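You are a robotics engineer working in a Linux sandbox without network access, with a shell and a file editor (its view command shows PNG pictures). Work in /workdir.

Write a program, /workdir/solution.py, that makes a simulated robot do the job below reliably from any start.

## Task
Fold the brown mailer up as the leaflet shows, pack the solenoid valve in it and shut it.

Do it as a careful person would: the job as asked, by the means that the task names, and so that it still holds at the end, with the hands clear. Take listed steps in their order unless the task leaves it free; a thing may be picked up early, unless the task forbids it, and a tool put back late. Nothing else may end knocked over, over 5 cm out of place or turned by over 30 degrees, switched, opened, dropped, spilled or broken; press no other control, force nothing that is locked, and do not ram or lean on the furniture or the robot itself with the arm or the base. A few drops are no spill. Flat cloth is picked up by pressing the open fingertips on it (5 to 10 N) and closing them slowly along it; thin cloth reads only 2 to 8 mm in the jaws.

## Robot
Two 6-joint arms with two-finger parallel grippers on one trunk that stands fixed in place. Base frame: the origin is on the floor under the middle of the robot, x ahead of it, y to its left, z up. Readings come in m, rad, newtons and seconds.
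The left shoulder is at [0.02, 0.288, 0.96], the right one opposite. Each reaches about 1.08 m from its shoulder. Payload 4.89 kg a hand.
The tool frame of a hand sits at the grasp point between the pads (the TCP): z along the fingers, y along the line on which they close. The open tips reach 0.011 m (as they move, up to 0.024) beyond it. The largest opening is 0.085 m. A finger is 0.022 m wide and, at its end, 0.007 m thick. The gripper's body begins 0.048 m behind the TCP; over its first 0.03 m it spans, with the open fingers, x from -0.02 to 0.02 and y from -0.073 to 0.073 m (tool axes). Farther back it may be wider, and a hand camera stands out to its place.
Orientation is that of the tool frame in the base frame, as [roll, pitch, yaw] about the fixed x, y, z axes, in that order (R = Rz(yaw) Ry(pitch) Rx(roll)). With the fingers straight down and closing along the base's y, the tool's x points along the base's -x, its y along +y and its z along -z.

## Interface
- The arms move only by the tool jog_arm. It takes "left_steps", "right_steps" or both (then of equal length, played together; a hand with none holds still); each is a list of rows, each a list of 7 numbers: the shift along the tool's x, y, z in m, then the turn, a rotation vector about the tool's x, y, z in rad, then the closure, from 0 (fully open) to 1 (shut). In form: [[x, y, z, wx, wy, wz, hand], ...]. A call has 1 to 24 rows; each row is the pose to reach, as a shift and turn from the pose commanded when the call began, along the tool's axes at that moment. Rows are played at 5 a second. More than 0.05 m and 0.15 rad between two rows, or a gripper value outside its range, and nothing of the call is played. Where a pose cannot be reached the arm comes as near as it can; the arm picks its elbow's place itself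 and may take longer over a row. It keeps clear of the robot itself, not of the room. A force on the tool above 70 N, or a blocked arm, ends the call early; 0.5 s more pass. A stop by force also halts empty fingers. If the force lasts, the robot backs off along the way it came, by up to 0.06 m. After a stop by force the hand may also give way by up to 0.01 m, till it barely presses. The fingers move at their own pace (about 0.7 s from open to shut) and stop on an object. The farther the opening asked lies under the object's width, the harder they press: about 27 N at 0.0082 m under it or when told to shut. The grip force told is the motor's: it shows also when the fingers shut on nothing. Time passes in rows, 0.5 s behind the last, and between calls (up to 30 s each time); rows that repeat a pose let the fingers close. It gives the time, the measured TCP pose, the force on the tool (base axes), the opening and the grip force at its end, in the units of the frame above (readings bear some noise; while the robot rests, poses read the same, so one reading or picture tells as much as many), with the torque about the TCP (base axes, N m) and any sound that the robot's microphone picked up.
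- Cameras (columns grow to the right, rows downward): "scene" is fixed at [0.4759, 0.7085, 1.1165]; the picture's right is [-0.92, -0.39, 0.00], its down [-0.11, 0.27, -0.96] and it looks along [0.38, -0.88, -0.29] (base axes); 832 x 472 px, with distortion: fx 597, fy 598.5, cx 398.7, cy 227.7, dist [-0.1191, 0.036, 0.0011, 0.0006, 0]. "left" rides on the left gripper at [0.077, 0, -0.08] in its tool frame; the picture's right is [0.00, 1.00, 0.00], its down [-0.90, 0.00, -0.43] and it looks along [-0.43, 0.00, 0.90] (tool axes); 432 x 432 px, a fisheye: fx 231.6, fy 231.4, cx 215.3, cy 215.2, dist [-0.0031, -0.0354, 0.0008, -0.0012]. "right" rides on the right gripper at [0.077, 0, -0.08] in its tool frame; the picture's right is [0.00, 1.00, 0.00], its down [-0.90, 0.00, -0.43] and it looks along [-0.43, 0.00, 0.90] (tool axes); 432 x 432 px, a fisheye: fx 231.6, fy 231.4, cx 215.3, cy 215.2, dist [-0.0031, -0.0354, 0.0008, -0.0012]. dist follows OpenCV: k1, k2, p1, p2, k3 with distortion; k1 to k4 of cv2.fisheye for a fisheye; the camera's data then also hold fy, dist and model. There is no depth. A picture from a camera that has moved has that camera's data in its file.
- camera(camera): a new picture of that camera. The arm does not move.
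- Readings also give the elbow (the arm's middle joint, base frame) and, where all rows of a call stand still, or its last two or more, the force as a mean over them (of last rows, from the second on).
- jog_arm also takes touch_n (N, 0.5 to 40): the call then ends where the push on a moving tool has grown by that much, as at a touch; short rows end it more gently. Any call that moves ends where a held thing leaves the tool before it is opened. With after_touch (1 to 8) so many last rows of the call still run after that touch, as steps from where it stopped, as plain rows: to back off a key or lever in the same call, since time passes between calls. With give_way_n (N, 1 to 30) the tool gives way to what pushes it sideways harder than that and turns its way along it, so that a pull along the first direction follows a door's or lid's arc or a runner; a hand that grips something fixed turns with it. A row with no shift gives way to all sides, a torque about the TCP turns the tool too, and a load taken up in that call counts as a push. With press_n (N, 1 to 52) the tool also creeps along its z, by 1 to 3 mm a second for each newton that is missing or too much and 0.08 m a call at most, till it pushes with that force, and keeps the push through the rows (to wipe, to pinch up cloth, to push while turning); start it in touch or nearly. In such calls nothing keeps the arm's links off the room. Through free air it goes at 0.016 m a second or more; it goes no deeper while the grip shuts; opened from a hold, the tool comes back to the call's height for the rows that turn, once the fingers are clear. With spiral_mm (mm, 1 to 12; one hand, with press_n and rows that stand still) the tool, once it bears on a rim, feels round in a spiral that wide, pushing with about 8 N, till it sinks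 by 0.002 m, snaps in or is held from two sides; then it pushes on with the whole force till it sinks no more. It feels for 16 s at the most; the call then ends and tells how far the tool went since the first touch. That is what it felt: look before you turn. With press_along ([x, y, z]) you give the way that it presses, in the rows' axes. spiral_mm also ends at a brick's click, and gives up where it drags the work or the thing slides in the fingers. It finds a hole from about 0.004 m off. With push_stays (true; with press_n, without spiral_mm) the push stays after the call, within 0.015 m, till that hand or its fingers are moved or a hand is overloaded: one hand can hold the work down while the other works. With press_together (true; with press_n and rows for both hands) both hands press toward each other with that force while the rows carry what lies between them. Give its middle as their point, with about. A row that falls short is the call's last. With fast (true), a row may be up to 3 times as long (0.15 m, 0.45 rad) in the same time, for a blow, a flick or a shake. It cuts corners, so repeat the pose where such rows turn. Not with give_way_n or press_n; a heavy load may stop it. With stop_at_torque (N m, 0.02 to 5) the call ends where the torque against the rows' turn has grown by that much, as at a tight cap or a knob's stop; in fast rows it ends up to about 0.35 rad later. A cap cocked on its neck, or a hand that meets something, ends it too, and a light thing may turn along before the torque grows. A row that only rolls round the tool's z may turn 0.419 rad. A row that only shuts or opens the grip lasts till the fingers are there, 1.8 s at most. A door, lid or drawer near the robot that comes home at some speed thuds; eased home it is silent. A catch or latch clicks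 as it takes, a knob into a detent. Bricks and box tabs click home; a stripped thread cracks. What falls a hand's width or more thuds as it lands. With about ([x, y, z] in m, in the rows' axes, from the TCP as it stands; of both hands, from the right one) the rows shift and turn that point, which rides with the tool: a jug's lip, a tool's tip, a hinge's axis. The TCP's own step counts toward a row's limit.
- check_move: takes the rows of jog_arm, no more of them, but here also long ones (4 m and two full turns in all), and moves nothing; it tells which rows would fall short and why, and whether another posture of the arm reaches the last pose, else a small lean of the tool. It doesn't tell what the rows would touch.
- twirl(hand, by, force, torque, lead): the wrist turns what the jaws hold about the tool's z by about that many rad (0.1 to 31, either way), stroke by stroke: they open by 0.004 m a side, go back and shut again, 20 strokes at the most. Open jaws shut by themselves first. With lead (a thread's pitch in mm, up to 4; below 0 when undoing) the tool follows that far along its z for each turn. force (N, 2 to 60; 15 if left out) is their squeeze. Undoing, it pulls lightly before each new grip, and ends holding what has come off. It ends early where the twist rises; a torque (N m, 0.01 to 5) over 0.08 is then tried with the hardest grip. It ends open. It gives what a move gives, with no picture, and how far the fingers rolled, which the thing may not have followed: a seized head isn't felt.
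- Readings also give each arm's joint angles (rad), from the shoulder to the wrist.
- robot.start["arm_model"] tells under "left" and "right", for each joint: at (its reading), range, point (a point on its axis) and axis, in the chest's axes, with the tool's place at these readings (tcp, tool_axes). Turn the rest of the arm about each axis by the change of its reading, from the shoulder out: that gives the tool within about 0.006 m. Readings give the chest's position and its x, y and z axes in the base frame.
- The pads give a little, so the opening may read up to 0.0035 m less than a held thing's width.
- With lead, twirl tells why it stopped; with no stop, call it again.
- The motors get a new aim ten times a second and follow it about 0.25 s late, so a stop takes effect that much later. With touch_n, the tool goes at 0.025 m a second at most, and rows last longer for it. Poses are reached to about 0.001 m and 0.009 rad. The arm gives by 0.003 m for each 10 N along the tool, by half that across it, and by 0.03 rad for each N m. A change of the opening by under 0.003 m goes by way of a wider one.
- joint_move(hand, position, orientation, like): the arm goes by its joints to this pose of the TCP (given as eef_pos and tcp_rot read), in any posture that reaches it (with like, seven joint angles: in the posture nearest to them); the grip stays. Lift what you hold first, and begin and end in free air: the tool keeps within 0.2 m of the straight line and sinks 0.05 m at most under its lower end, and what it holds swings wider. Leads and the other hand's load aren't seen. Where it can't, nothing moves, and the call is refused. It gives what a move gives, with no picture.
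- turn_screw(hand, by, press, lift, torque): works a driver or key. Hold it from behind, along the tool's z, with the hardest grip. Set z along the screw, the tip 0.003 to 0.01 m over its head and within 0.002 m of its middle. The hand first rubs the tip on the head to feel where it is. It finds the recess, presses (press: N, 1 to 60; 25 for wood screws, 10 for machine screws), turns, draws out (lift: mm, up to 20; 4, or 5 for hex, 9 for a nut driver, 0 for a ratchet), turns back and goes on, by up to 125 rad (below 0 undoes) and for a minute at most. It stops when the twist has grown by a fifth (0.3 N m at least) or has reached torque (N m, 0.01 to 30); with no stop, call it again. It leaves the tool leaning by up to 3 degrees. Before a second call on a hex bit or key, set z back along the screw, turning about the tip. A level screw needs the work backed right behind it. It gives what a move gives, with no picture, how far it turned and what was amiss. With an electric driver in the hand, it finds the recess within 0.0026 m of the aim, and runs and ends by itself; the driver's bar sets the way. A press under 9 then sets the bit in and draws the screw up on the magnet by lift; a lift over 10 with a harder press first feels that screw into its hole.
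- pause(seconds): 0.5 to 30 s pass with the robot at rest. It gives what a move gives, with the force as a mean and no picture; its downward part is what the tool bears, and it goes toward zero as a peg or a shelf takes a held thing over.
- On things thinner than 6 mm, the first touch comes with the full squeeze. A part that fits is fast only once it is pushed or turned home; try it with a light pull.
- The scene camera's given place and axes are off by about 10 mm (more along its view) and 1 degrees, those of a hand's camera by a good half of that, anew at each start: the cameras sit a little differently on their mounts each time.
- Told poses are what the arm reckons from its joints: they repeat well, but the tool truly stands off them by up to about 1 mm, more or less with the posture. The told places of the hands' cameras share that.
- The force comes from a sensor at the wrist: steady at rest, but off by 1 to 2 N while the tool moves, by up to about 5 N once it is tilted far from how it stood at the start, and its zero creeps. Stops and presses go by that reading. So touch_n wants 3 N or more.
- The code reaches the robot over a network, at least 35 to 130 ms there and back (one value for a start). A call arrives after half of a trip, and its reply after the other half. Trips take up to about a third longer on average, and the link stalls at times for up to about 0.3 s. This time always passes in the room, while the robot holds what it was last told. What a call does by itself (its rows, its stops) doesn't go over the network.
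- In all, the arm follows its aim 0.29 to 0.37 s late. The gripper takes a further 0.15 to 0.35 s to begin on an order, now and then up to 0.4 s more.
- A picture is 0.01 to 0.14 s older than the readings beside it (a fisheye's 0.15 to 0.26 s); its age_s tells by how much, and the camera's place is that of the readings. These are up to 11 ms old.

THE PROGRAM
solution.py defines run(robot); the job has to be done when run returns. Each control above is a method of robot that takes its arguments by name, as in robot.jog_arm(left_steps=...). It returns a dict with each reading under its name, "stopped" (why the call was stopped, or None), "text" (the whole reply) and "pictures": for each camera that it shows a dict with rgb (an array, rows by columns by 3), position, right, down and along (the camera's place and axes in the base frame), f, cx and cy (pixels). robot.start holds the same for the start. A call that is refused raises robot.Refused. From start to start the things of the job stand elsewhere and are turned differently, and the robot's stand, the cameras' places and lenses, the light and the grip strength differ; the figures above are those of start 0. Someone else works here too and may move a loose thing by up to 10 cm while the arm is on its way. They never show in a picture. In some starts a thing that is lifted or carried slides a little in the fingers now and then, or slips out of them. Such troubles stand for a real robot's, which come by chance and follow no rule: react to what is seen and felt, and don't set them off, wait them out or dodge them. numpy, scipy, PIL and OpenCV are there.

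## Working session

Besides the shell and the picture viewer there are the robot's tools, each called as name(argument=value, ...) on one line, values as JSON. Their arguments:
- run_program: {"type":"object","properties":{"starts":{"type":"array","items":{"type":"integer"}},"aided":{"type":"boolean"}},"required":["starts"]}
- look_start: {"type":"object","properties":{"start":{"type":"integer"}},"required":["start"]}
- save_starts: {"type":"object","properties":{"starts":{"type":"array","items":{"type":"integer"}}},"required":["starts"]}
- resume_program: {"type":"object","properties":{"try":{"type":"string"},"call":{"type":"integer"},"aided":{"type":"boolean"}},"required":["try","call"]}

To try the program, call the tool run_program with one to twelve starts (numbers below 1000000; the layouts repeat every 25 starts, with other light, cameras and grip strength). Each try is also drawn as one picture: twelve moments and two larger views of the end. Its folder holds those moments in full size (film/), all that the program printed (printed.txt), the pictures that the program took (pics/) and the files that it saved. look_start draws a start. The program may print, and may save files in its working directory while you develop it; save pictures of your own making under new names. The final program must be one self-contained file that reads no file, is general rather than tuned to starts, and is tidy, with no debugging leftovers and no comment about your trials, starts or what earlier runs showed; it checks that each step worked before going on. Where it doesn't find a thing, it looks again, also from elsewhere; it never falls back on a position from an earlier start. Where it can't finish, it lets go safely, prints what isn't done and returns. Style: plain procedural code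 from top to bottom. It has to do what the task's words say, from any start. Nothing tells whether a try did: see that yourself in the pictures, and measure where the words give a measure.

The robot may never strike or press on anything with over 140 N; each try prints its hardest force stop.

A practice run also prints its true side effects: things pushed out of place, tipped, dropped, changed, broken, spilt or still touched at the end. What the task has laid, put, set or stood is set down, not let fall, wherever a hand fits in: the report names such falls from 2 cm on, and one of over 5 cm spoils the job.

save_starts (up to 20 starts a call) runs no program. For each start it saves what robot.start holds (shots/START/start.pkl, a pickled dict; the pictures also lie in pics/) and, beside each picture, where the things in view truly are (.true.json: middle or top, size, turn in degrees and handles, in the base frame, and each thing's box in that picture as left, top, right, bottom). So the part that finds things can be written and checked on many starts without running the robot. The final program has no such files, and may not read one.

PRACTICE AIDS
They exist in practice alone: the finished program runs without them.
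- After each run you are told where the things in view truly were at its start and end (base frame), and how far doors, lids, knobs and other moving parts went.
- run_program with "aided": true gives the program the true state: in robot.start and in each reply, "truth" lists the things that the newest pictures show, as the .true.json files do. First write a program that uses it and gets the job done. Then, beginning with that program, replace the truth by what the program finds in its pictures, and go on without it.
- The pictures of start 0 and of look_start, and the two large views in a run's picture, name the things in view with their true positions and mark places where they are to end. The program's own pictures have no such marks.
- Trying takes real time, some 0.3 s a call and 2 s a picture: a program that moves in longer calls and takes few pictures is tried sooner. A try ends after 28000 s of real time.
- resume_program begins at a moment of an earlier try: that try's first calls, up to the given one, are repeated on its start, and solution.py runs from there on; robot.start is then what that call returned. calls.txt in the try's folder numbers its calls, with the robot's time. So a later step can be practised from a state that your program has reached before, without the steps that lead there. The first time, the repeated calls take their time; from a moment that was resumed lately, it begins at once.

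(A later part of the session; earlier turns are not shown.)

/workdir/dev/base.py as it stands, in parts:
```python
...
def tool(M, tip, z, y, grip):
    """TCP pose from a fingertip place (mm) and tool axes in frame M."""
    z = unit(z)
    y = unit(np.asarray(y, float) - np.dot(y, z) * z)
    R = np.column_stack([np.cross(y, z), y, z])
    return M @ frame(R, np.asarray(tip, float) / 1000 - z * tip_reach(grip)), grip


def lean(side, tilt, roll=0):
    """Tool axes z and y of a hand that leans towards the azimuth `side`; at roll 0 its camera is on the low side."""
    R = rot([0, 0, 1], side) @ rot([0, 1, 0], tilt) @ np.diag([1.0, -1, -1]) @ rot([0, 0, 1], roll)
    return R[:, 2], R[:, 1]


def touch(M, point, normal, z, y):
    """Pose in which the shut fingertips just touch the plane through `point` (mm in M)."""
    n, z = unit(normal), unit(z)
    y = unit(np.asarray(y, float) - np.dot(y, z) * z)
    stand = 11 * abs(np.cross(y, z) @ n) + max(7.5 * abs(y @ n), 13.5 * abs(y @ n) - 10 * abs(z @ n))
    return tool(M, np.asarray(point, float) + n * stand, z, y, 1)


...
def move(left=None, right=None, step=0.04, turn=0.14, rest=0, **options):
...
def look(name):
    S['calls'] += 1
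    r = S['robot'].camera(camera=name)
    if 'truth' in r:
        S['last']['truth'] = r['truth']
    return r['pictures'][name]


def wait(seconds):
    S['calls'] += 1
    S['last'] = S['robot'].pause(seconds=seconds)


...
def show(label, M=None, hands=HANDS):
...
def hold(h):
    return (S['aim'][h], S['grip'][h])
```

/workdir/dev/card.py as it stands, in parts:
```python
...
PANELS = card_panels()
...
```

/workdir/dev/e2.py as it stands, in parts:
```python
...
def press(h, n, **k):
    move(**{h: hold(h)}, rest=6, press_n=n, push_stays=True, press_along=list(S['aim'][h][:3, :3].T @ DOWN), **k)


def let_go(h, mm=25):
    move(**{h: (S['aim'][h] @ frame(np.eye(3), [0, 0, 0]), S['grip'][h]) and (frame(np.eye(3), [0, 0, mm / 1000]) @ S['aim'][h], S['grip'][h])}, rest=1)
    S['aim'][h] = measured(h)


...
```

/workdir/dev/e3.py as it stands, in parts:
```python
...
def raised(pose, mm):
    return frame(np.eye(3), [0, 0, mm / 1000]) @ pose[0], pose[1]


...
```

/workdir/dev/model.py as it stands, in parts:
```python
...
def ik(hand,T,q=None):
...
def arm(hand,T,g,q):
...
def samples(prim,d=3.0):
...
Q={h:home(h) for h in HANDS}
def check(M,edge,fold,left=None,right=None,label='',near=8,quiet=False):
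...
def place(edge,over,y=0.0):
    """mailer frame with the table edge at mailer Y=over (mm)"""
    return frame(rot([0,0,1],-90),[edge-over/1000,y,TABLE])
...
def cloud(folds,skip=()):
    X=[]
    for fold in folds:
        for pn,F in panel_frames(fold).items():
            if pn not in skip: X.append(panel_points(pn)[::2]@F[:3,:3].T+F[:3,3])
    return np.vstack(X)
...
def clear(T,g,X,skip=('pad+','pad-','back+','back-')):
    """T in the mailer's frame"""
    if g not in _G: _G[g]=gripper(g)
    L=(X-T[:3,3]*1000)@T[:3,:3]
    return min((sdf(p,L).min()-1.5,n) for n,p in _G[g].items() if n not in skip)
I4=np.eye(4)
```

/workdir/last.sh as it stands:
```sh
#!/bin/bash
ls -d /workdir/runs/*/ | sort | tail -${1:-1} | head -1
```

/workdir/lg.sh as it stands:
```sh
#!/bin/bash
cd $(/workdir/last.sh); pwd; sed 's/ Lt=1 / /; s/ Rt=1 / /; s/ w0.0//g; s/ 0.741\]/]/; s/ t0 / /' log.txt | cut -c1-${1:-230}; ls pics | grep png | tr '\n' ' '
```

resume_program(try="023_start7", call=134, aided=true)

```text
start 7: the program ran to its end; ended at 319 s after 30 calls; force stops 0; side effects: none; picture: runs/025_start7/film.png
truly, at the start (base frame, m): brown mailer middle [0.755, -0.081, 0.741], turned -88.0 degrees; solenoid valve middle [0.885, -0.391, 0.753], turned -27.0 degrees; brown mailer inside top [0.759, -0.081, 0.743], turned -88.0 degrees; brown mailer left front ear middle [0.67, 0.029, 0.741], turned to -0.0 degrees (shut 90.0, open 0.0); brown mailer left wall top middle [0.748, 0.071, 0.741], turned to 0.0 degrees (shut 90.0, open 0.0); brown mailer left inner wall middle [0.747, 0.101, 0.741], turned to 0.0 degrees (shut 90.0, open 0.0); brown mailer left outer wall middle [0.75, 0.04, 0.741], turned to -0.0 degrees (shut 90.0, open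 0.0); brown mailer front wall middle [0.674, -0.084, 0.741], turned to 0.0 degrees (shut 90.0, open 0.0); brown mailer right front ear middle [0.68, -0.198, 0.741], turned to -0.0 degrees (shut 90.0, open 0.0); brown mailer right inner wall middle [0.763, -0.263, 0.741], turned to 0.0 degrees (shut 90.0, open 0.0); brown mailer right wall top middle [0.761, -0.232, 0.741], turned to 0.0 degrees (shut 90.0, open 0.0); brown mailer left back ear middle [0.83, 0.036, 0.741], turned to 0.0 degrees (shut 90.0, open 0.0); brown mailer right outer wall middle [0.76, -0.202, 0.741], turned to -0.0 degrees (shut 90.0, open 0.0); brown mailer back wall middle [0.836, -0.077, 0.741], turned to -0.0 degrees (shut 90.0, open 0.0); brown mailer left lid wing middle [0.913, 0.028, 0.741], turned to 0.0 degrees (shut 90.0, open 0.0)
truly, at the end (base frame, m): brown mailer middle [0.659, 0.001, 0.741], turned -91.0 degrees; solenoid valve middle [0.654, 0.001, 0.756], turned -91.0 degrees; brown mailer inside top [0.663, 0.001, 0.743], turned -91.0 degrees; brown mailer tuck flap middle [0.718, 0.0, 0.925], turned to 0.3 degrees (shut 90.0, open 0.0); brown mailer right lid wing middle [0.695, -0.08, 0.85], turned to 94.2 degrees (shut 90.0, open 0.0); brown mailer right wall top middle [0.657, -0.089, 0.796], turned to 92.4 degrees (shut 90.0, open 0.0); brown mailer left lid wing middle [0.698, 0.081, 0.85], turned to 93.3 degrees (shut 90.0, open 0.0); brown mailer lid middle [0.717, 0.0, 0.849], turned to 1.4 degrees (shut 90.0, open 0.0); brown mailer right outer wall middle [0.657, -0.093, 0.769], turned to 89.5 degrees (shut 90.0, open 0.0); brown mailer right inner wall middle [0.657, -0.086, 0.769], turned to 86.9 degrees (shut 90.0, open 0.0); brown mailer right back ear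 middle [0.689, -0.09, 0.769], turned to 89.4 degrees (shut 90.0, open 0.0); brown mailer right front ear middle [0.627, -0.089, 0.768], turned to 89.5 degrees (shut 90.0, open 0.0); brown mailer left wall top middle [0.66, 0.091, 0.796], turned to 93.9 degrees (shut 90.0, open 0.0); brown mailer back wall middle [0.714, 0.0, 0.769], turned to 87.2 degrees (shut 90.0, open 0.0); brown mailer front wall middle [0.605, 0.002, 0.769], turned to 89.9 degrees (shut 90.0, open 0.0); brown mailer left inner wall middle [0.66, 0.087, 0.769], turned to 85.3 degrees (shut 90.0, open 0.0)
truly, parts that move: brown mailer left front ear turns from 90 (shut) to 0 (open) degrees: -0 at the start, -0 to 89.5 on the way, 89.5 at the end; brown mailer left wall top turns from 90 (shut) to 0 (open) degrees: 0 at the start, 0 to 94.9 on the way, 93.9 at the end; brown mailer left inner wall turns from 90 (shut) to 0 (open) degrees: 0 at the start, 0 to 85.3 on the way, 85.3 at the end; brown mailer left outer wall turns from 90 (shut) to 0 (open) degrees: -0 at the start, -0 to 89.5 on the way, 89.5 at the end; brown mailer front wall turns from 90 (shut) to 0 (open) degrees: 0 at the start, 0 to 89.9 on the way, 89.9 at the end; brown mailer right front ear turns from 90 (shut) to 0 (open) degrees: -0 at the start, -0 to 89.5 on the way, 89.5 at the end; brown mailer right inner wall turns from 90 (shut) to 0 (open) degrees: 0 at the start, 0 to 86.9 on the way, 86.9 at the end; brown mailer right wall top turns from 90 (shut) to 0 (open) degrees: 0 at the start, 0 to 92.4 on the way, 92.4 at the end
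```

```bash
cd /workdir; ./lg.sh 330
```

```text
/workdir/runs/025_start7
[7 268s] grasp: box [0.655, 0.001, 0.742] y-91 F=90 B=88 LFe=90 RBe=89 Lo=90 Lt=95 Li=85 Ro=90 Rt=92 | r tip [296.7, 231.4, 5.4] F [0.1, 0.1, 0.1] w29.9
[8 270s] lifted: box [0.655, 0.001, 0.742] y-91 F=90 B=88 LFe=90 RBe=89 Lo=90 Lt=95 Li=85 Rt=92 Ri=87 | r tip [296.5, 232.1, 130.5] F [0.1, -0.5, -1.7] w29.9
   ! 10 ["stopped in row 1 (right hand): the force on the tool changed by as much as was asked; the commanded pose now lies on the row's line, as far along as t"]
[10 275s] down: box [0.659, 0.001, 0.742] y-91 F=90 B=87 LFe=90 RFe=90 RBe=89 Lo=90 Lt=94 Li=85 Ro=90 Rt=92 Ri=87 | r tip [0.3, 10.1, 8.8] F [-0.2, -0.2, -2.1] w29.9
[12 278s] valve in: box [0.659, 0.001,] y-91 F=90 B=87 RBe=89 Lo=90 Lt=94 Li=85 Ro=90 Rt=92 Ri=87 | l tip [-196.9, -23.4, 149.7] F [-0.3, 0.4, 0.5] | r tip [0.3, 6.7, 117.3] F [0.4, -0.2, -0.5] w60.3
[14 284s] pinched: box [0.659, 0.001, 0.742] y-91 B=87 LFe=90 RBe=89 Lo=90 Lt=94 Li=85 Ro=90 Rt=92 Ri=87 | l tip [-115.3, 80.4, 115.8] F [0.7, 0.5, -0.8] | r tip [35.7, 56.6, 147.2] F [0.2, 1.1, -0.6] w2.9
[15 285s] wing 45: box [0.655, -0.001, 0.742] y-89 B=87 LFe=90 RBe=89 Lo=90 Lt=94 Li=85 Ro=90 Rt=92 Ri=87 Lw=34 | l tip [-114.3, 42.4, 116.3] F [0.3, 3.9, -1.1]
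[16 287s] wing 90: box [0.656, -0.001, 0.742] y-90 B=87 LFe=90 RBe=89 Lo=90 Lt=94 Li=85 Ro=90 Rt=92 Ri=87 Lw=83 | l tip [-90.9, 23.0, 116.4] F [-1.2, 1.8, 0.9]
[17 289s] wing 165: box [0.658, 0.0, 0.742] y-91 F=90 B=87 LFe=90 RBe=89 Lo=90 Lt=94 Li=85 Rt=92 Ri=87 Lw=161 | l tip [-52.8, 36.2, 115.6] F [-1.5, 0.3, 0.8]
[19 296s] wing done: box [0.659, 0.001, 0.742] y-91 B=87 RFe=90 RBe=89 Lo=90 Lt=94 Li=85 Ro=90 Rt=92 Ri=87 Lw=93 | l tip [-144.3, 11.5, 165.7] F [1.0, 1.5, -0.8]
[21 297s] free: box [0.659, 0.001,] y-91 F=90 B=87 LFe=90 RBe=89 Lo=90 Lt=94 Li=85 Rt=92 Ri=87 Lw=93
[23 305s] pinched: box [0.658, 0.001, 0.742] y-91 t1 B=87 RFe=90 RBe=89 Lo=90 Lt=94 Li=85 Ro=90 Rt=92 Ri=87 Lw=93 | l tip [-34.9, 55.3, 147.8] F [-0.0, 0.9, -0.2] w2.9 | r tip [115.8, 80.4, 115.6] F [0.5, 0.1, -0.5]
[24 307s] wing 45: box [0.655, 0.003, 0.742] y-93 t1 B=87 RFe=90 RBe=89 Lo=90 Lt=94 Li=85 Ro=90 Rt=92 Ri=87 Lw=93 Rw=32 | r tip [114.5, 41.8, 116.0] F [1.0, 3.6, -1.3]
[25 308s] wing 90: box [0.656, 0.003, 0.742] y-92 B=87 RFe=90 RBe=89 Lo=90 Lt=94 Li=85 Ro=90 Rt=92 Ri=87 Lw=93 Rw=83 | r tip [91.7, 23.0, 116.2] F [3.8, 1.8, 0.2]
[26 310s] wing 165: box [0.658, 0.002, 0.742] y-91 t1 F=90 B=87 RFe=90 RBe=89 Lt=94 Li=85 Ro=90 Rt=92 Ri=87 Lw=93 Rw=162 | r tip [53.8, 36.4, 115.8] F [5.0, -1.2, -0.9]
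[28 317s] wing done: box [0.659, 0.001, 0.742] y-91 t1 B=87 LFe=90 RBe=89 Lo=90 Lt=94 Li=85 Ro=90 Rt=92 Ri=87 Lw=93 Rw=94 | r tip [145.1, 11.3, 165.8] F [1.5, 0.8, -1.2]
[30 319s] free: box [0.659, 0.001,] y-91 F=90 B=87 RFe=90 RBe=89 Lt=94 Li=85 Ro=90 Rt=92 Ri=87 Lw=93 Rw=94
172_scene.png 175_right.png 177_right.png 185_scene.png 195_scene.png 205_scene.png 
```

```bash
cd /workdir; cat dev/card.py dev/model.py tmp/t1.py dev/cam.py
```

```text
# Panels of the blank in mm, flat, in the mailer's frame (x right, y towards the lid):
# name -> (parent, a point of the crease, the crease's axis, outline).
def mirrored(half):
    return half + [(-x, y) for x, y in half[::-1]]


def card_panels():
    panels = {'base': (None, None, None, mirrored([(93.2, -54), (93.2, 54)])),
              'front': ('base', (0, -54), (-1, 0, 0), mirrored([(90, -108.6), (90, -54)])),
              'back': ('base', (0, 54), (1, 0, 0), mirrored([(90, 54), (90, 108.5)])),
              'lid': ('back', (0, 108.5), (1, 0, 0), mirrored([(82, 108.5), (82, 213.5)])),
              'flap': ('lid', (0, 213.5), (1, 0, 0), mirrored([(78, 213.5), (78, 242), (75.5, 251.5), (68.5, 258.7), (59, 261.3)]))}
    ear = [(90, 57.2), (135, 57.2), (139.8, 61), (139.8, 91.5), (115, 106.3), (90, 107.2)]
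    sides = {'front ear': ('front', 90, [(x, -y) for x, y in ear]),
             'back ear': ('back', 90, ear),
             'outer': ('base', 93.2, [(93.2, -55.3), (148.2, -55.3), (148.2, 55.3), (93.2, 55.3)]),
             'top': ('outer', 148.2, [(148.2, -51.5), (155, -51.5), (155, 51.5), (148.2, 51.5)]),
             'inner': ('top', 155, [(155, -51.5), (207.6, -48.7), (207.6, 48.7), (155, 51.5)]),
             'wing': ('lid', 82, [(82, 111.5), (92, 114.5), (102, 121.5), (111, 131.5), (120, 143.5), (128, 156), (128, 191), (82, 207)])}
    for side, s in (('left', -1), ('right', 1)):
        for name, (parent, x, outline) in sides.items():
            parent = side + ' ' + parent if parent in sides else parent
            panels[side + ' ' + name] = (parent, (s * x, 0), (0, -s, 0), [(s * a, b) for a, b in outline])
    return panels


PANELS = card_panels()


def panel_frames(fold):
    """Where each panel's flat coordinates (mm, z = 0 in the card's middle) go when folded."""
    frames = {}
    for name, (parent, point, axis, _) in PANELS.items():
        if parent is None:
            frames[name] = frame(np.eye(3), [0, 0, 1.5])
        else:
            R, p = rot(axis, fold.get(name, 0.0)), np.array([*point, 0.0])
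            frames[name] = frames[parent] @ frame(R, p - R @ p)
    return frames
import pickle, numpy as np, cv2
from PIL import Image
exec(open('/workdir/dev/base.py').read()); exec(open('/workdir/dev/card.py').read())
AM = pickle.load(open('/workdir/shots/0/start.pkl','rb'))['arm_model']
J=[0,1,3,4,5,6]
def fk(hand,q):
    m=AM[hand]; T=np.eye(4); pts=[]; axs=[]
    for k,j in enumerate(J):
        p=np.array(m['point'][j])+[0,0,.96]; a=unit(m['axis'][j])
        pts.append(T[:3,:3]@p+T[:3,3]); axs.append(T[:3,:3]@a)
        R=Rot.from_rotvec(a*(q[k]-m['at'][j])).as_matrix()
        T=T@frame(R,p-R@p)
    A=Rot.from_matrix(np.array(m['tool_axes']).T).as_matrix()
    return T@frame(A,np.array(m['tcp'])+[0,0,.96]),np.array(pts),np.array(axs)
def home(hand): return np.array(AM[hand]['at'])[J]
def ik(hand,T,q=None):
    q=home(hand) if q is None else q.copy(); rg=np.array(AM[hand]['range'])[J]
    for it in range(80):
        F,p,a=fk(hand,q)
        e=np.r_[T[:3,3]-F[:3,3],0.3*Rot.from_matrix(T[:3,:3]@F[:3,:3].T).as_rotvec()]
        if np.linalg.norm(e)<1e-4: break
        Jm=np.vstack([np.cross(a,F[:3,3]-p).T,0.3*a.T])
        d=Jm.T@np.linalg.solve(Jm@Jm.T+1e-4*np.eye(6),e)
        q=np.clip(q+d*min(1,0.25/np.abs(d).max()),rg[:,0],rg[:,1])
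    return q,np.linalg.norm(e)
def box(x,y,z): return ('box',frame(np.eye(3),[np.mean(x),np.mean(y),np.mean(z)]),np.abs([x[1]-x[0],y[1]-y[0],z[1]-z[0]])/2)
def bar(a,b,hx,t):
    a=np.array([0,*a]);b=np.array([0,*b]);z=unit(b-a);x=np.array([1.,0,0])
    return ('box',frame(np.column_stack([x,np.cross(z,x),z]),(a+b)/2),np.array([hx,t,np.linalg.norm(b-a)/2+t*0.6]))
def gripper(g):
    h=42.7*(1-g); t=tip_reach(g)*1000; P={}
    th=np.arctan2(37,44)-np.arctan2(h-5.7,t-11+44)
    for s,n in((1,'+'),(-1,'-')):
        P['pad'+n]=box((-11,11),(s*h,s*(h+7.5)),(t-37.5,t))
        P['back'+n]=box((-7.5,7.5),(s*(h+7.5),s*(h+13.5)),(t-42,t-6))
        P['knuckle'+n]=bar((s*(h+9),t-44.5),(s*(h+25.5),t-51),13.5,6)
        P['spring'+n]=bar((s*13.2,-77),(s*(h+7.5),t-44.5),18,6)
        P['coupler'+n]=bar((s*(h+25.5),t-51),(s*(30.6+31.5*np.cos(th)+4.1*np.sin(th)),-83+31.5*np.sin(th)-4.1*np.cos(th)),13.5,7)
    P['palm']=box((-20,20),(-28,28),(-78,-48)); P['body']=box((-30,30),(-42,42),(-100,-72))
    P['cyl']=('cyl',frame(np.eye(3),[0,0,-195]),np.array([40,40,100]))
    c=frame(rot([0,1,0],-25.5),[84,0,-94]); P['camera']=('box',c,np.array([16,16,16]))
    P['strut']=('box',frame(rot([0,1,0],-28),[55,0,-115]),np.array([28,5,5]))
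    P['bbox']=box((-56,-37),(-20,20),(-125,-85))
    return P
def cyl(a,b,r):
    z=unit(b-a);x=unit(np.cross(z,[0.3,0.5,0.81]))
    return ('cyl',frame(np.column_stack([x,np.cross(z,x),z]),(a+b)/2),np.array([r,r,np.linalg.norm(b-a)/2]))
def mm(T): T=T.copy(); T[:3,3]*=1000; return T
def arm(hand,T,g,q):
    P={n:(k,mm(T)@F,s) for n,(k,F,s) in gripper(g).items()}
    _,p,a=fk(hand,q); p=p*1000
    w=p[5]+unit(p[5]-mm(T)[:3,3])*100
    P['w2']=cyl(w,p[4]+unit(p[4]-w)*55,40)
    P['w1']=cyl(p[4],p[3]+unit(p[3]-p[4])*58,42)
    P['fore']=cyl(p[3],p[2],43)
    P['upper']=cyl(p[2]+a[1]*0+ (p[1]-p[2])@a[1]*a[1],p[1],58)
    return P
def samples(prim,d=3.0):
    k,F,s=prim
    if k=='box':
        d=d if s.max()<32 else 6
        g=[np.linspace(-v,v,max(2,int(2*v/d)+1)) for v in s]; X=np.stack(np.meshgrid(*g,indexing='ij'),-1).reshape(-1,3)
        X=X[(np.abs(np.abs(X)-s)<1e-6).any(1)]
    else:
        t=np.linspace(0,2*np.pi,24,endpoint=False); z=np.linspace(-s[2],s[2],int(s[2]/6)+2)
        X=np.array([[s[0]*np.cos(a),s[0]*np.sin(a),b] for a in t for b in z]+[[0,0,s[2]],[0,0,-s[2]]])
    return X@F[:3,:3].T+F[:3,3]
def sdf(prim,X):
    k,F,s=prim; L=(X-F[:3,3])@F[:3,:3]
    d=np.abs(L)-s if k=='box' else np.stack([np.hypot(L[:,0],L[:,1])-s[0],np.abs(L[:,2])-s[2]],1)
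    return np.linalg.norm(np.maximum(d,0),axis=1)+np.minimum(d.max(1),0)
_PS={}
def panel_points(n):
    if n not in _PS:
        o=np.array(PANELS[n][3],np.float32); lo,hi=o.min(0),o.max(0)
        G=np.stack(np.meshgrid(np.arange(lo[0],hi[0],3),np.arange(lo[1],hi[1],3)),-1).reshape(-1,2)
        G=[p for p in G if cv2.pointPolygonTest(o,(float(p[0]),float(p[1])),False)>=0]
        for a,b in zip(o,np.roll(o,1,0)): G+=list(np.linspace(a,b,int(np.linalg.norm(a-b)/2)+2))
        _PS[n]=np.c_[np.array(G),np.zeros(len(G))]
    return _PS[n]
Q={h:home(h) for h in HANDS}
def check(M,edge,fold,left=None,right=None,label='',near=8,quiet=False):
    arms={}; out=[]
    for h,p in zip(HANDS,(left,right)):
        if p is None: continue
        q,e=ik(h,p[0],Q[h])
        if e>2e-3: q,e=ik(h,p[0])
        Q[h]=q; arms[h]=arm(h,p[0],p[1],q)
        if e>1e-3: out.append(f'{h[0]} UNREACH {e*1000:.0f} q{np.round(q,1)}')
        elif q[2]<0.35 or abs(np.sin(q[4]))<0.3 or abs(q[5])>2.9 or q[3]<-1 or q[3]>4.6: out.append(f'{h[0]} limit q{np.round(q,2)}')
        low=[]
        for n,pr in arms[h].items():
            X=samples(pr); d=sdf(box((edge*1000,1400),(-900,900),(710,740)),X).min(); low.append((d,n))
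        d,n=min(low)
        if d<near and not n.startswith('pad'): out.append(f'{h[0]}:{n}-table {d:.0f}')
        elif d<1: out.append(f'{h[0]}:{n}-table {d:.0f}')
        for pn,F in panel_frames(fold).items():
            F=mm(M)@F; X=panel_points(pn)@F[:3,:3].T+F[:3,3]
            d,n=min((sdf(pr,X).min()-1.5,n) for n,pr in arms[h].items() if np.linalg.norm(pr[1][:3,3]-X.mean(0))<np.linalg.norm(pr[2])+150 or n=='pad+')
            if d<near: out.append(f'{h[0]}:{n}~{pn} {d:.0f}')
    if len(arms)==2:
        XS={n:samples(p) for n,p in arms['left'].items()}
        d,a,b=min((sdf(pb,XS[a]).min(),a,b) for a,pa in arms['left'].items() for b,pb in arms['right'].items() if np.linalg.norm(pa[1][:3,3]-pb[1][:3,3])<np.linalg.norm(pa[2])+np.linalg.norm(pb[2])+80 or a==b=='cyl')
        out.append(f'HANDS {d:.0f} ({a},{b})' if d<40 else '')
    if not quiet: print(label,' | '.join(o for o in out if o))
    return arms
def draw(M,edge,fold,arms,az=-60,el=25,size=(480,400),scale=0.9,at=(0,20,90)):
    Mi=np.linalg.inv(mm(M)); faces=[]
    for n,F in panel_frames(fold).items():
        o=np.c_[np.array(PANELS[n][3]),np.zeros(len(PANELS[n][3]))]; faces.append((o@F[:3,:3].T+F[:3,3],(200,150,90)))
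    for h,P in arms.items():
        for n,(k,F,s) in P.items():
            if n=='upper': continue
            F=Mi@F; col=(90,110,160) if h=='left' else (150,90,110)
            if k=='box':
                for i in range(3):
                    for sg in(-1,1):
                        c=np.zeros((4,3));c[:,i]=sg;c[:,(i+1)%3]=[-1,1,1,-1];c[:,(i+2)%3]=[-1,-1,1,1]
                        faces.append(((c*s)@F[:3,:3].T+F[:3,3],col))
            else:
                t=np.linspace(0,2*np.pi,13);r=np.c_[np.cos(t),np.sin(t),0*t]
                for i in range(12): faces.append(((np.array([r[i]+[0,0,1],r[i+1]+[0,0,1],r[i+1]-[0,0,1],r[i]-[0,0,1]])*s)@F[:3,:3].T+F[:3,3],col))
                for sg in(-1,1): faces.append((((r[:12]+[0,0,sg])*s)@F[:3,:3].T+F[:3,3],col))
    t=np.array([[edge*1000,-400,739.5,1],[edge*1000,400,739.5,1],[1050,400,739.5,1],[1050,-400,739.5,1]])@Mi.T; faces.append((t[:,:3],(110,170,170)))
    a,e=np.radians([az,el]); v=np.array([np.cos(e)*np.cos(a),np.cos(e)*np.sin(a),np.sin(e)]); r=unit(np.cross([0,0,1],v)); u=np.cross(v,r)
    W,H=size; im=np.full((H,W,3),255,np.uint8); Z=np.full((H,W),-1e9); yy,xx=np.mgrid[:H,:W]
    for P,col in faces:
        P=P-at; q=np.c_[P@r*scale+W/2,H/2-P@u*scale,P@v]; n=sum(np.cross(q[i]-q[0],q[i+1]-q[0]) for i in range(1,len(q)-1))
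        if abs(n[2])<1e-6: continue
        m=np.zeros((H,W),np.uint8); pts=np.round(q[:,:2]).astype(np.int32); cv2.fillPoly(m,[pts],1); cv2.polylines(m,[pts],True,2)
        i=np.nonzero(m); z=np.clip(q[0,2]-(n[0]*(i[1]-q[0,0])+n[1]*(i[0]-q[0,1]))/n[2],q[:,2].min(),q[:,2].max()); k=z>Z[i]; i=(i[0][k],i[1][k])
        Z[i]=z[k]; im[i]=(np.array(col)*(0.6+0.4*abs(unit(n)@unit([0.3,-0.5,1]))))[None]*np.where(m[i]==2,0.55,1)[:,None]
    return im
def sheet(ims,cols=3,path='/workdir/tmp/a.png'):
    while len(ims)%cols: ims.append(ims[0]*0)
    Image.fromarray(np.vstack([np.hstack(ims[i:i+cols]) for i in range(0,len(ims),cols)])).save(path)
def place(edge,over,y=0.0):
    """mailer frame with the table edge at mailer Y=over (mm)"""
    return frame(rot([0,0,1],-90),[edge-over/1000,y,TABLE])
def aim(az,tilt,roll=0):
    """tool axes z,y: hand stands towards az (deg, 0=+X, -90=front), tilted from upright; roll 0 = camera on the low side"""
    R=rot([0,0,1],az)@rot([0,1,0],tilt)@np.array([[1,0,0],[0,-1,0],[0,0,-1.]])@rot([0,0,1],roll)
    return R[:,2],R[:,1]
def cloud(folds,skip=()):
    X=[]
    for fold in folds:
        for pn,F in panel_frames(fold).items():
            if pn not in skip: X.append(panel_points(pn)[::2]@F[:3,:3].T+F[:3,3])
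    return np.vstack(X)
_G={}
def clear(T,g,X,skip=('pad+','pad-','back+','back-')):
    """T in the mailer's frame"""
    if g not in _G: _G[g]=gripper(g)
    L=(X-T[:3,3]*1000)@T[:3,:3]
    return min((sdf(p,L).min()-1.5,n) for n,p in _G[g].items() if n not in skip)
I4=np.eye(4)
exec(open('/workdir/dev/model.py').read())
for n in (2,3,4,5): exec(open(f'/workdir/dev/e{n}.py').read())
BOX={k:90 for k in PANELS if k.split()[-1] in ('front','back','ear','outer','top','inner')}
for edge in (0.68,):
    M=place(edge,-30)
    check(M,edge,BOX,roof_at(M,'left',58),jaws(M,'right',50,22,0,46),label='roof')
    for e in (0,45,90,130,165):
        check(M,edge,{**BOX,'left wing':e},wing_at(M,'left',e),lid_pinch(M,'right',148,3),label=f'wing {e}')
    print(Q)
import numpy as np, cv2, json
from PIL import Image
def load(path):
    c=json.load(open(path+'.json')); c['rgb']=np.array(Image.open(path+'.png').convert('RGB'))
    for k in ('position','right','down','along','dist'): c[k]=np.array(c[k],float)
    return c
def project(c,P):
    P=np.asarray(P,float); d=P-c['position']
    x,y,z=d@c['right'],d@c['down'],d@c['along']
    k=c['dist']
    if c['model']=='fisheye':
        r=np.hypot(x,y)+1e-12; th=np.arctan2(r,z); t2=th*th
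        td=th*(1+t2*(k[0]+t2*(k[1]+t2*(k[2]+t2*k[3]))))
        u,v=td*x/r,td*y/r
    else:
        a,b=x/z,y/z; r2=a*a+b*b; s=1+r2*(k[0]+r2*(k[1]+r2*k[4]))
        u=a*s+2*k[2]*a*b+k[3]*(r2+2*a*a); v=b*s+k[2]*(r2+2*b*b)+2*k[3]*a*b
    return np.stack([c['f']*u+c['cx'],c['fy']*v+c['cy']],-1)
def plane(c,o,ex,ey,xs,ys):
    X,Y=np.meshgrid(xs,ys); P=np.asarray(o)+X[...,None]*np.asarray(ex)+Y[...,None]*np.asarray(ey)
    uv=project(c,P).astype(np.float32)
    return cv2.remap(c['rgb'],uv[...,0],uv[...,1],cv2.INTER_CUBIC)
```

```bash
cd /workdir; cat > dev/e6.py <<'E'


def heading(a):
    return np.array([0, -np.sin(np.radians(a)), np.cos(np.radians(a))])


def corner(lid):
    return np.array([0, 55, 56.0]) + 105 * heading(lid)


def flap_pinch(M, lid, flap, w, q=10):
    f = heading(lid + flap)
    return tool(M, corner(lid) + q * f, -f, heading(lid + flap + 90) * FLIP, 1 - w / 85.4)


FLIP = -1


def crease_flap(M):
    at = lambda lid, flap, w=0, q=10: flap_pinch(M, lid, flap, w, q)
    move(right=[at(0, 0, 30, 70), at(0, 0, 30)], left=tool(M, [-200, 90, 120], *lean(180, 40, 90), 1))
    move(right=at(0, 0), rest=3)
    show('flap pinched', M, ['right'])
    for way in (((4, 10), (8, 25), (8, 45)), ((8, 60), (8, 80), (8, 100))):
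        move(right=[at(*k) for k in way])
        show('flap', M, ['right'])
    for way in (((15, 92), (25, 82), (35, 72)), ((45, 62), (55, 55))):
        move(right=[at(*k) for k in way], step=0.02)
        show('lid', M, ['right'])
    wait(3)
    move(right=[at(45, 55), at(35, 55), at(28, 55)], step=0.02)
    show('rest', M, ['right'])
    move(right=[at(28, 55, 30)] * 3 + [at(28, 55, 30, 75)])
    look('scene')
    show('free', M, ['right'])


def backstop(M, y):
    return touch(M, [0, y, 46], [0, 1, 0], *lean(160, 45, 70))


def straddle(M, p, tilt, w=44):
    """front finger's pad edge at p"""
    across = heading(tilt - 90)
    return tool(M, np.asarray(p) + across * w / 2, -heading(tilt), -across * FLIP, 1 - w / 85.4)


def on_flap(lid, flap):
    return corner(lid) + 35 * heading(lid + flap) + 1.5 * heading(lid + flap - 90)


TUCK = [(30, 57, 8), (38, 68, 8), (45, 85, 8), (50, 100, 10), (54, 108, 18), (60, 108, 24), (65, 107, 28)]
HOME = [([0, -51, 65], 21), ([0, -54, 65], 14), ([0, -54, 65], 7), ([0, -54, 65], 0)]


def shut(M):
    first = straddle(M, on_flap(*TUCK[0][:2]), 8)
    move(left=[backstop(M, 80), backstop(M, 56)], right=[raised(hold('right'), 40), raised(first, 50), raised(first, 15)])
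    show('ready', M)
    for lid, flap, tilt in TUCK:
        move(right=straddle(M, on_flap(lid, flap), tilt), step=0.01)
        show('tuck %d %d' % (lid, flap), M)
    look('scene')
    for p, tilt in HOME:
        move(right=straddle(M, p, tilt), step=0.01)
        show('home %d' % tilt, M)
    move(right=[straddle(M, [0, -44, 70], 0), straddle(M, [0, -44, 63], 0)])
    press('right', 15)
    show('pressed', M)
    wait(5)
    let_go('right', 60)
    move(left=backstop(M, 80))
    show('released', M)
    look('scene')
    wait(20)
    show('later', M)
E
cat > tmp/t1.py <<'E'
exec(open('/workdir/dev/model.py').read())
for n in (2,3,4,5,6): exec(open(f'/workdir/dev/e{n}.py').read())
BOX={k:90 for k in PANELS if k.split()[-1] in ('front','back','ear','outer','top','inner','wing')}
for edge,over in ((0.62,-39),(0.68,-80),(0.55,-80)):
    M=place(edge,over); print(edge)
    for l,f in ((0,0),(8,25),(8,60),(8,100),(35,72),(55,55),(28,55)):
        check(M,edge,{**BOX,'lid':l,'flap':f},tool(M, [-200, 90, 120], *lean(180, 40, 90), 1),flap_pinch(M,l,f,3),label=f'pinch {l} {f}')
        if edge==0.62: print('      ',np.round(Q['right'],2))
    for l,f,t in TUCK:
        check(M,edge,{**BOX,'lid':l,'flap':f},backstop(M,55.5),straddle(M,on_flap(l,f),t),label=f'tuck {l} {f}')
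    check(M,edge,{**BOX,'lid':83,'flap':95},backstop(M,55.5),straddle(M,*HOME[-1]),label=f'home')
    print(Q)
E
python3 tmp/t1.py
```

```text
0.62
pinch 0 0 l UNREACH 75 q[-0.1  0.6  1.5  2.1  0.9 -3.1] | r:pad-~flap -1
       [0.4  0.74 1.08 1.82 1.57 1.97]
pinch 8 25 l UNREACH 75 q[-0.1  0.6  1.5  2.1  0.9 -3.1] | r:pad-~lid 8 | r:pad-~flap -1
       [0.5  0.57 1.64 2.73 1.84 2.  ]
pinch 8 60 l UNREACH 75 q[-0.1  0.6  1.5  2.1  0.9 -3.1] | r:pad-~lid 8 | r:pad-~flap -0
       [0.59 0.82 1.79 3.73 2.12 1.82]
pinch 8 100 l UNREACH 75 q[-0.1  0.6  1.5  2.1  0.9 -3.1] | r limit q[0.6  1.3  1.38 4.63 2.14 1.36] | r:pad-~lid 6 | r:pad+~flap -0
       [0.6  1.3  1.38 4.63 2.14 1.36]
pinch 35 72 l UNREACH 75 q[-0.1  0.6  1.5  2.1  0.9 -3.1] | r limit q[0.65 1.3  1.47 4.71 2.19 1.35] | r:pad+~lid 8 | r:pad+~flap -0
       [0.65 1.3  1.47 4.71 2.19 1.35]
pinch 55 55 l UNREACH 75 q[-0.1  0.6  1.5  2.1  0.9 -3.1] | r UNREACH 19 q[0.7 1.4 1.4 4.8 2.2 1.3] | r:pad+~lid 8 | r:pad+~flap -0
       [0.68 1.38 1.43 4.76 2.2  1.3 ]
pinch 28 55 l UNREACH 75 q[-0.1  0.6  1.5  2.1  0.9 -3.1] | r:pad-~lid 8 | r:pad-~flap -0
       [0.65 1.   1.76 4.18 2.22 1.66]
tuck 30 57 l UNREACH 6 q[ 0.1  0.9  1.3  2.   0.8 -3.1] | l:pad-~back 0 | l:pad+~lid 2 | r:pad-~flap -1
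tuck 38 68 l UNREACH 6 q[ 0.1  0.9  1.3  2.   0.8 -3.1] | l:pad-~back 0 | l:pad+~lid 2 | r:pad+~lid 6 | r:pad-~flap -0
tuck 45 85 l UNREACH 6 q[ 0.1  0.9  1.3  2.   0.8 -3.1] | l:pad-~back 0 | l:pad+~lid 2 | r:pad+~lid 0 | r:pad-~flap 0
tuck 50 100 l UNREACH 6 q[ 0.1  0.9  1.3  2.   0.8 -3.1] | l:pad-~back 0 | l:pad+~lid 2 | r:pad+~lid -1 | r:pad-~flap -0
tuck 54 108 l UNREACH 6 q[ 0.1  0.9  1.3  2.   0.8 -3.1] | l:pad-~back 0 | l:pad+~lid 2 | r:pad+~lid 1 | r:pad-~flap -0
tuck 60 108 l UNREACH 6 q[ 0.1  0.9  1.3  2.   0.8 -3.1] | l:pad-~back 0 | l:pad+~lid 2 | r:pad+~lid 1 | r:pad-~flap -0
tuck 65 107 l UNREACH 6 q[ 0.1  0.9  1.3  2.   0.8 -3.1] | l:pad-~back 0 | l:pad+~lid 2 | r:pad-~front 5 | r:pad+~lid 0 | r:pad-~flap -0
home l UNREACH 6 q[ 0.1  0.9  1.3  2.   0.8 -3.1] | l:pad-~back 0 | l:pad+~lid 2 | r:pad-~front 7 | r:pad+~lid -0 | r:pad-~flap 2 | HANDS 38 (body,coupler+)
{'left': array([ 0.14620629,  0.9192001 ,  1.25912536,  1.97959806,  0.80574332,
       -3.05433   ]), 'right': array([0.44662857, 0.68387917, 1.48362446, 2.16753127, 1.57076862,
       2.01728504])}
0.68
pinch 0 0 l UNREACH 68 q[-0.1  0.9  1.1  1.9  0.9 -3.1] | r:pad-~flap -1
pinch 8 25 l UNREACH 68 q[-0.1  0.9  1.1  1.9  0.9 -3.1] | r:pad-~lid 8 | r:pad-~flap -1
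pinch 8 60 l UNREACH 68 q[-0.1  0.9  1.1  1.9  0.9 -3.1] | r:pad-~lid 8 | r:pad-~flap -0
pinch 8 100 l UNREACH 68 q[-0.1  0.9  1.1  1.9  0.9 -3.1] | r:w1-table -10 | r:pad-~lid 6 | r:pad+~flap -0
pinch 35 72 l UNREACH 68 q[-0.1  0.9  1.1  1.9  0.9 -3.1] | r:pad+~lid 8 | r:pad+~flap -0
pinch 55 55 l UNREACH 68 q[-0.1  0.9  1.1  1.9  0.9 -3.1] | r limit q[0.57 1.45 1.19 4.62 2.1  1.36] | r:pad+~lid 8 | r:pad+~flap -0
pinch 28 55 l UNREACH 68 q[-0.1  0.9  1.1  1.9  0.9 -3.1] | r:pad-~lid 8 | r:pad-~flap -0
tuck 30 57 l UNREACH 13 q[ 0.1  1.2  0.8  1.7  0.8 -3.1] | l:pad-~back 0 | l:pad+~lid 2 | r:pad-~flap -1
tuck 38 68 l UNREACH 13 q[ 0.1  1.2  0.8  1.7  0.8 -3.1] | l:pad-~back 0 | l:pad+~lid 2 | r:pad+~lid 6 | r:pad-~flap -0
tuck 45 85 l UNREACH 13 q[ 0.1  1.2  0.8  1.7  0.8 -3.1] | l:pad-~back 0 | l:pad+~lid 2 | r:pad+~lid 0 | r:pad-~flap 0
tuck 50 100 l UNREACH 13 q[ 0.1  1.2  0.8  1.7  0.8 -3.1] | l:pad-~back 0 | l:pad+~lid 2 | r:pad+~lid -1 | r:pad-~flap -0
tuck 54 108 l UNREACH 13 q[ 0.1  1.2  0.8  1.7  0.8 -3.1] | l:pad-~back 0 | l:pad+~lid 2 | r:pad+~lid 1 | r:pad-~flap -0
tuck 60 108 l UNREACH 13 q[ 0.1  1.2  0.8  1.7  0.8 -3.1] | l:pad-~back 0 | l:pad+~lid 2 | r:pad+~lid 1 | r:pad-~flap -0
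tuck 65 107 l UNREACH 13 q[ 0.1  1.2  0.8  1.7  0.8 -3.1] | l:pad-~back 0 | l:pad+~lid 2 | r:pad-~front 5 | r:pad+~lid 0 | r:pad-~flap -0
home l UNREACH 13 q[ 0.1  1.2  0.8  1.7  0.8 -3.1] | l:pad-~back 0 | l:pad+~lid 2 | r:pad-~front 7 | r:pad+~lid -0 | r:pad-~flap 2 | HANDS 38 (body,coupler+)
{'left': array([ 0.12903622,  1.15960139,  0.76096462,  1.7057937 ,  0.80927539,
       -3.05433   ]), 'right': array([0.39076741, 0.86323079, 1.14793708, 2.01121414, 1.57076587,
       1.96142477])}
0.55
pinch 0 0 l UNREACH 77 q[-0.1  0.6  1.6  2.1  0.9 -3.1] | r:pad-~flap -1
pinch 8 25 l UNREACH 77 q[-0.1  0.6  1.6  2.1  0.9 -3.1] | r:pad-~lid 8 | r:pad-~flap -1
pinch 8 60 l UNREACH 77 q[-0.1  0.6  1.6  2.1  0.9 -3.1] | r:pad-~lid 8 | r:pad-~flap -0
pinch 8 100 l UNREACH 77 q[-0.1  0.6  1.6  2.1  0.9 -3.1] | r limit q[0.63 1.28 1.44 4.68 2.17 1.35] | r:w1-table -10 | r:w1~base 4 | r:w1~front 6 | r:pad-~lid 6 | r:pad+~flap -0 | r:w1~right front ear 7 | r:w1~right outer 3
pinch 35 72 l UNREACH 77 q[-0.1  0.6  1.6  2.1  0.9 -3.1] | r limit q[0.69 1.29 1.52 4.76 2.22 1.34] | r:pad+~lid 8 | r:pad+~flap -0
pinch 55 55 l UNREACH 77 q[-0.1  0.6  1.6  2.1  0.9 -3.1] | r UNREACH 39 q[0.7 1.4 1.5 4.8 2.2 1.3] | r:pad+~lid 8 | r:pad+~flap -0
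pinch 28 55 l UNREACH 77 q[-0.1  0.6  1.6  2.1  0.9 -3.1] | r:pad-~lid 8 | r:pad-~flap -0
tuck 30 57 l UNREACH 4 q[ 0.2  0.9  1.4  2.   0.8 -3.1] | l:pad-~back 0 | l:pad+~lid 2 | r:pad-~flap -1
tuck 38 68 l UNREACH 4 q[ 0.2  0.9  1.4  2.   0.8 -3.1] | l:pad-~back 0 | l:pad+~lid 2 | r:pad+~lid 6 | r:pad-~flap -0
tuck 45 85 l UNREACH 4 q[ 0.2  0.9  1.4  2.   0.8 -3.1] | l:pad-~back 0 | l:pad+~lid 2 | r:pad+~lid 0 | r:pad-~flap 0
tuck 50 100 l UNREACH 4 q[ 0.2  0.9  1.4  2.   0.8 -3.1] | l:pad-~back 0 | l:pad+~lid 2 | r:pad+~lid -1 | r:pad-~flap -0
tuck 54 108 l UNREACH 4 q[ 0.2  0.9  1.4  2.   0.8 -3.1] | l:pad-~back 0 | l:pad+~lid 2 | r:pad+~lid 1 | r:pad-~flap -0
tuck 60 108 l UNREACH 4 q[ 0.2  0.9  1.4  2.   0.8 -3.1] | l:pad-~back 0 | l:pad+~lid 2 | r:pad+~lid 1 | r:pad-~flap -0
tuck 65 107 l UNREACH 4 q[ 0.2  0.9  1.4  2.   0.8 -3.1] | l:pad-~back 0 | l:pad+~lid 2 | r:pad-~front 5 | r:pad+~lid 0 | r:pad-~flap -0
home l UNREACH 4 q[ 0.2  0.9  1.4  2.   0.8 -3.1] | l:pad-~back 0 | l:pad+~lid 2 | r:pad-~front 7 | r:pad+~lid -0 | r:pad-~flap 2 | HANDS 38 (body,coupler+)
{'left': array([ 0.1519948 ,  0.86520745,  1.37148679,  2.04341299,  0.80461312,
       -3.05433   ]), 'right': array([0.46538079, 0.63862141, 1.56577152, 2.20441849, 1.57076906,
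       2.036037  ])}
```

```bash
cd /workdir; python3 - <<'E'
s=open('dev/e6.py').read()
s=s.replace("tool(M, [-200, 90, 120], *lean(180, 40, 90), 1))","[tool(M, [-200, 90, 120], *lean(160, 45, -70), 1), backstop(M, 80), backstop(M, 57)])")
s=s.replace("[0, y, 46], [0, 1, 0], *lean(160, 45, 70)","[0, y, 42], [0, 1, 0], *lean(155, 45, -65)")
s=s.replace("((4, 10), (8, 25), (8, 45)), ((8, 60), (8, 80), (8, 100))","((-3, 10), (-8, 25), (-10, 45)), ((-10, 60), (-10, 80), (-10, 103))")
s=s.replace("((15, 92), (25, 82), (35, 72)), ((45, 62), (55, 55))","((0, 93), (15, 78), (30, 63)), ((40, 53), (48, 48))")
s=s.replace("[at(45, 55), at(35, 55), at(28, 55)]","[at(35, 55), at(24, 57)]").replace("at(28, 55, 30","at(24, 57, 30")
s=s.replace("move(left=[backstop(M, 80), backstop(M, 56)], right=","move(left=backstop(M, 56), right=").replace("(30, 57, 8), (38, 68, 8)","(24, 57, 8), (36, 68, 8)")
open('dev/e6.py','w').write(s)
s=open('tmp/t1.py').read()
s=s.replace("((0,0),(8,25),(8,60),(8,100),(35,72),(55,55),(28,55))","((0,0),(-10,45),(-10,103),(30,63),(48,48))").replace("tool(M, [-200, 90, 120], *lean(180, 40, 90), 1)","backstop(M,57)").replace("-80","-65").replace("in TUCK:","in TUCK[::3]:").replace("(0.62,-39),","")
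open('tmp/t1.py','w').write(s)
E
python3 tmp/t1.py
```

```text
0.68
pinch 0 0 l:pad-~back 3 | l:coupler-~lid -7 | l:body~left wing 3 | r:pad-~flap -1 | HANDS 25 (coupler-,pad+)
pinch -10 45 l:pad-~back 3 | l:body~lid -11 | l:cyl~flap 4 | l:body~left wing -5 | r:pad-~lid 8 | r:pad-~flap -1 | HANDS 18 (coupler-,pad-)
pinch -10 103 l:pad-~back 3 | l:body~lid -11 | l:cyl~flap 4 | l:body~left wing -5 | r:pad-~lid 5 | r:pad+~flap -0 | HANDS 10 (coupler-,pad-)
pinch 30 63 l:pad-~back 3 | l:back-~lid 4 | r:pad+~lid 8 | r:pad+~flap -0
pinch 48 48 l:pad-~back 3 | l:back-~lid 4 | r:pad+~lid 8 | r:pad+~flap -0
tuck 24 57 l:pad-~back 1 | l:back-~lid 2 | r:pad-~flap -1 | HANDS 38 (coupler-,pad+)
tuck 50 100 l:pad-~back 1 | l:back-~lid 2 | r:pad+~lid -1 | r:pad-~flap -0 | HANDS 35 (coupler-,coupler+)
tuck 65 107 l:pad-~back 1 | l:back-~lid 2 | r:pad-~front 5 | r:pad+~lid 0 | r:pad-~flap -0
home l:pad-~back 1 | l:back-~lid 2 | r:pad-~front 7 | r:pad+~lid -0 | r:pad-~flap 2 | HANDS 27 (coupler-,coupler+)
{'left': array([ 0.13601468,  1.17537917,  0.72007087,  1.60782768,  0.82925522,
       -0.84925227]), 'right': array([0.39824336, 0.83380849, 1.20397911, 2.03782908, 1.57076653,
       1.96890059])}
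0.55
pinch 0 0 l:pad-~back 3 | l:coupler-~lid -7 | l:body~left wing 3 | r:pad-~flap -1 | HANDS 25 (coupler-,pad+)
pinch -10 45 l:pad-~back 3 | l:body~lid -11 | l:cyl~flap 4 | l:body~left wing -5 | r:pad-~lid 8 | r:pad-~flap -1 | HANDS 18 (coupler-,pad-)
pinch -10 103 l:pad-~back 3 | l:body~lid -11 | l:cyl~flap 4 | l:body~left wing -5 | r:pad-~lid 5 | r:pad+~flap -0 | HANDS 10 (coupler-,pad-)
pinch 30 63 l:pad-~back 3 | l:back-~lid 4 | r:pad+~lid 8 | r:pad+~flap -0
pinch 48 48 l:pad-~back 3 | l:back-~lid 4 | r limit q[0.75 1.19 1.71 4.61 2.31 1.47] | r:pad+~lid 8 | r:pad+~flap -0
tuck 24 57 l:pad-~back 1 | l:back-~lid 2 | r:pad-~flap -1 | HANDS 38 (coupler-,pad+)
tuck 50 100 l:pad-~back 1 | l:back-~lid 2 | r:pad+~lid -1 | r:pad-~flap -0 | HANDS 35 (coupler-,coupler+)
tuck 65 107 l:pad-~back 1 | l:back-~lid 2 | r:pad-~front 5 | r:pad+~lid 0 | r:pad-~flap -0
home l:pad-~back 1 | l:back-~lid 2 | r:pad-~front 7 | r:pad+~lid -0 | r:pad-~flap 2 | HANDS 27 (coupler-,coupler+)
{'left': array([ 0.16007262,  0.87199683,  1.34736573,  1.95311093,  0.82267086,
       -0.8177537 ]), 'right': array([0.47563326, 0.61602072, 1.60633555, 2.22238103, 1.57076926,
       2.04628935])}
```

```bash
cd /workdir; cat > tmp/t2.py <<'E'
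exec(open('/workdir/dev/model.py').read())
for n in (2,3,4,5,6): exec(open(f'/workdir/dev/e{n}.py').read())
BOX={k:90 for k in PANELS if k.split()[-1] in ('front','back','ear','outer','top','inner','wing')}
X=cloud([{**BOX,'lid':-12,'flap':0},{**BOX,'lid':-12,'flap':45}])
M=place(0.68,-65)
res=[]
for side in (120,130,140,150):
  for tilt in (45,55,65):
    for roll in (-180,-150,-120,-90,-60,-30,0):
        T,g=touch(I4,[0,57,42],[0,1,0],*lean(side,tilt,roll))
        c=clear(T,g,X)
        q,e=ik('left',M@T)
        low=min(samples(p)[:,2].min() for n,p in arm('left',M@T,1,q).items())-740
        if e<1e-3 and c[0]>8 and low>10: print(side,tilt,roll,round(c[0]),c[1],round(low),np.round(q,2))
E
python3 tmp/t2.py
```

```text
(no output)
```

```bash
cd /workdir; sed -i 's/if e<1e-3 and c\[0\]>8 and low>10: print(side/if c[0]>3 and roll in (-180,-120,-60,0): print(round(e*1000),side/' tmp/t2.py; python3 tmp/t2.py
```

```text
772 120 45 0 10 coupler- -151 [ 0.1   1.95  0.03 -1.15  0.92 -2.57]
716 120 55 -60 8 coupler- -150 [ 0.08  1.95  0.03 -1.15  0.84 -1.64]
719 120 55 0 16 coupler- -150 [ 0.08  1.95  0.03 -1.15  0.85 -2.67]
648 120 65 -180 20 camera -149 [ 0.06  1.95  0.03 -1.15  0.76  0.29]
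654 120 65 -120 14 camera -149 [ 0.06  1.95  0.03 -1.15  0.78 -0.73]
658 120 65 -60 18 coupler- -149 [ 0.07  1.95  0.03 -1.15  0.79 -1.75]
662 120 65 0 20 coupler- -149 [ 0.07  1.95  0.03 -1.15  0.8  -2.77]
733 130 55 0 9 coupler- -147 [ 0.05  1.95  0.03 -1.15  0.73 -2.57]
667 130 65 -180 14 coupler+ -145 [ 0.03  1.95  0.03 -1.15  0.64  0.41]
668 130 65 -120 10 camera -145 [ 0.03  1.95  0.03 -1.15  0.65 -0.63]
669 130 65 -60 12 coupler- -146 [ 0.04  1.95  0.03 -1.15  0.65 -1.67]
671 130 65 0 14 coupler- -146 [ 0.04  1.95  0.03 -1.15  0.66 -2.71]
387 140 65 -120 9 camera -244 [ 0.1   1.9   0.03  0.18  0.7  -0.44]
0 150 65 -120 7 camera 22 [ 0.09  1.5   0.15  0.91  0.61 -0.31]
```

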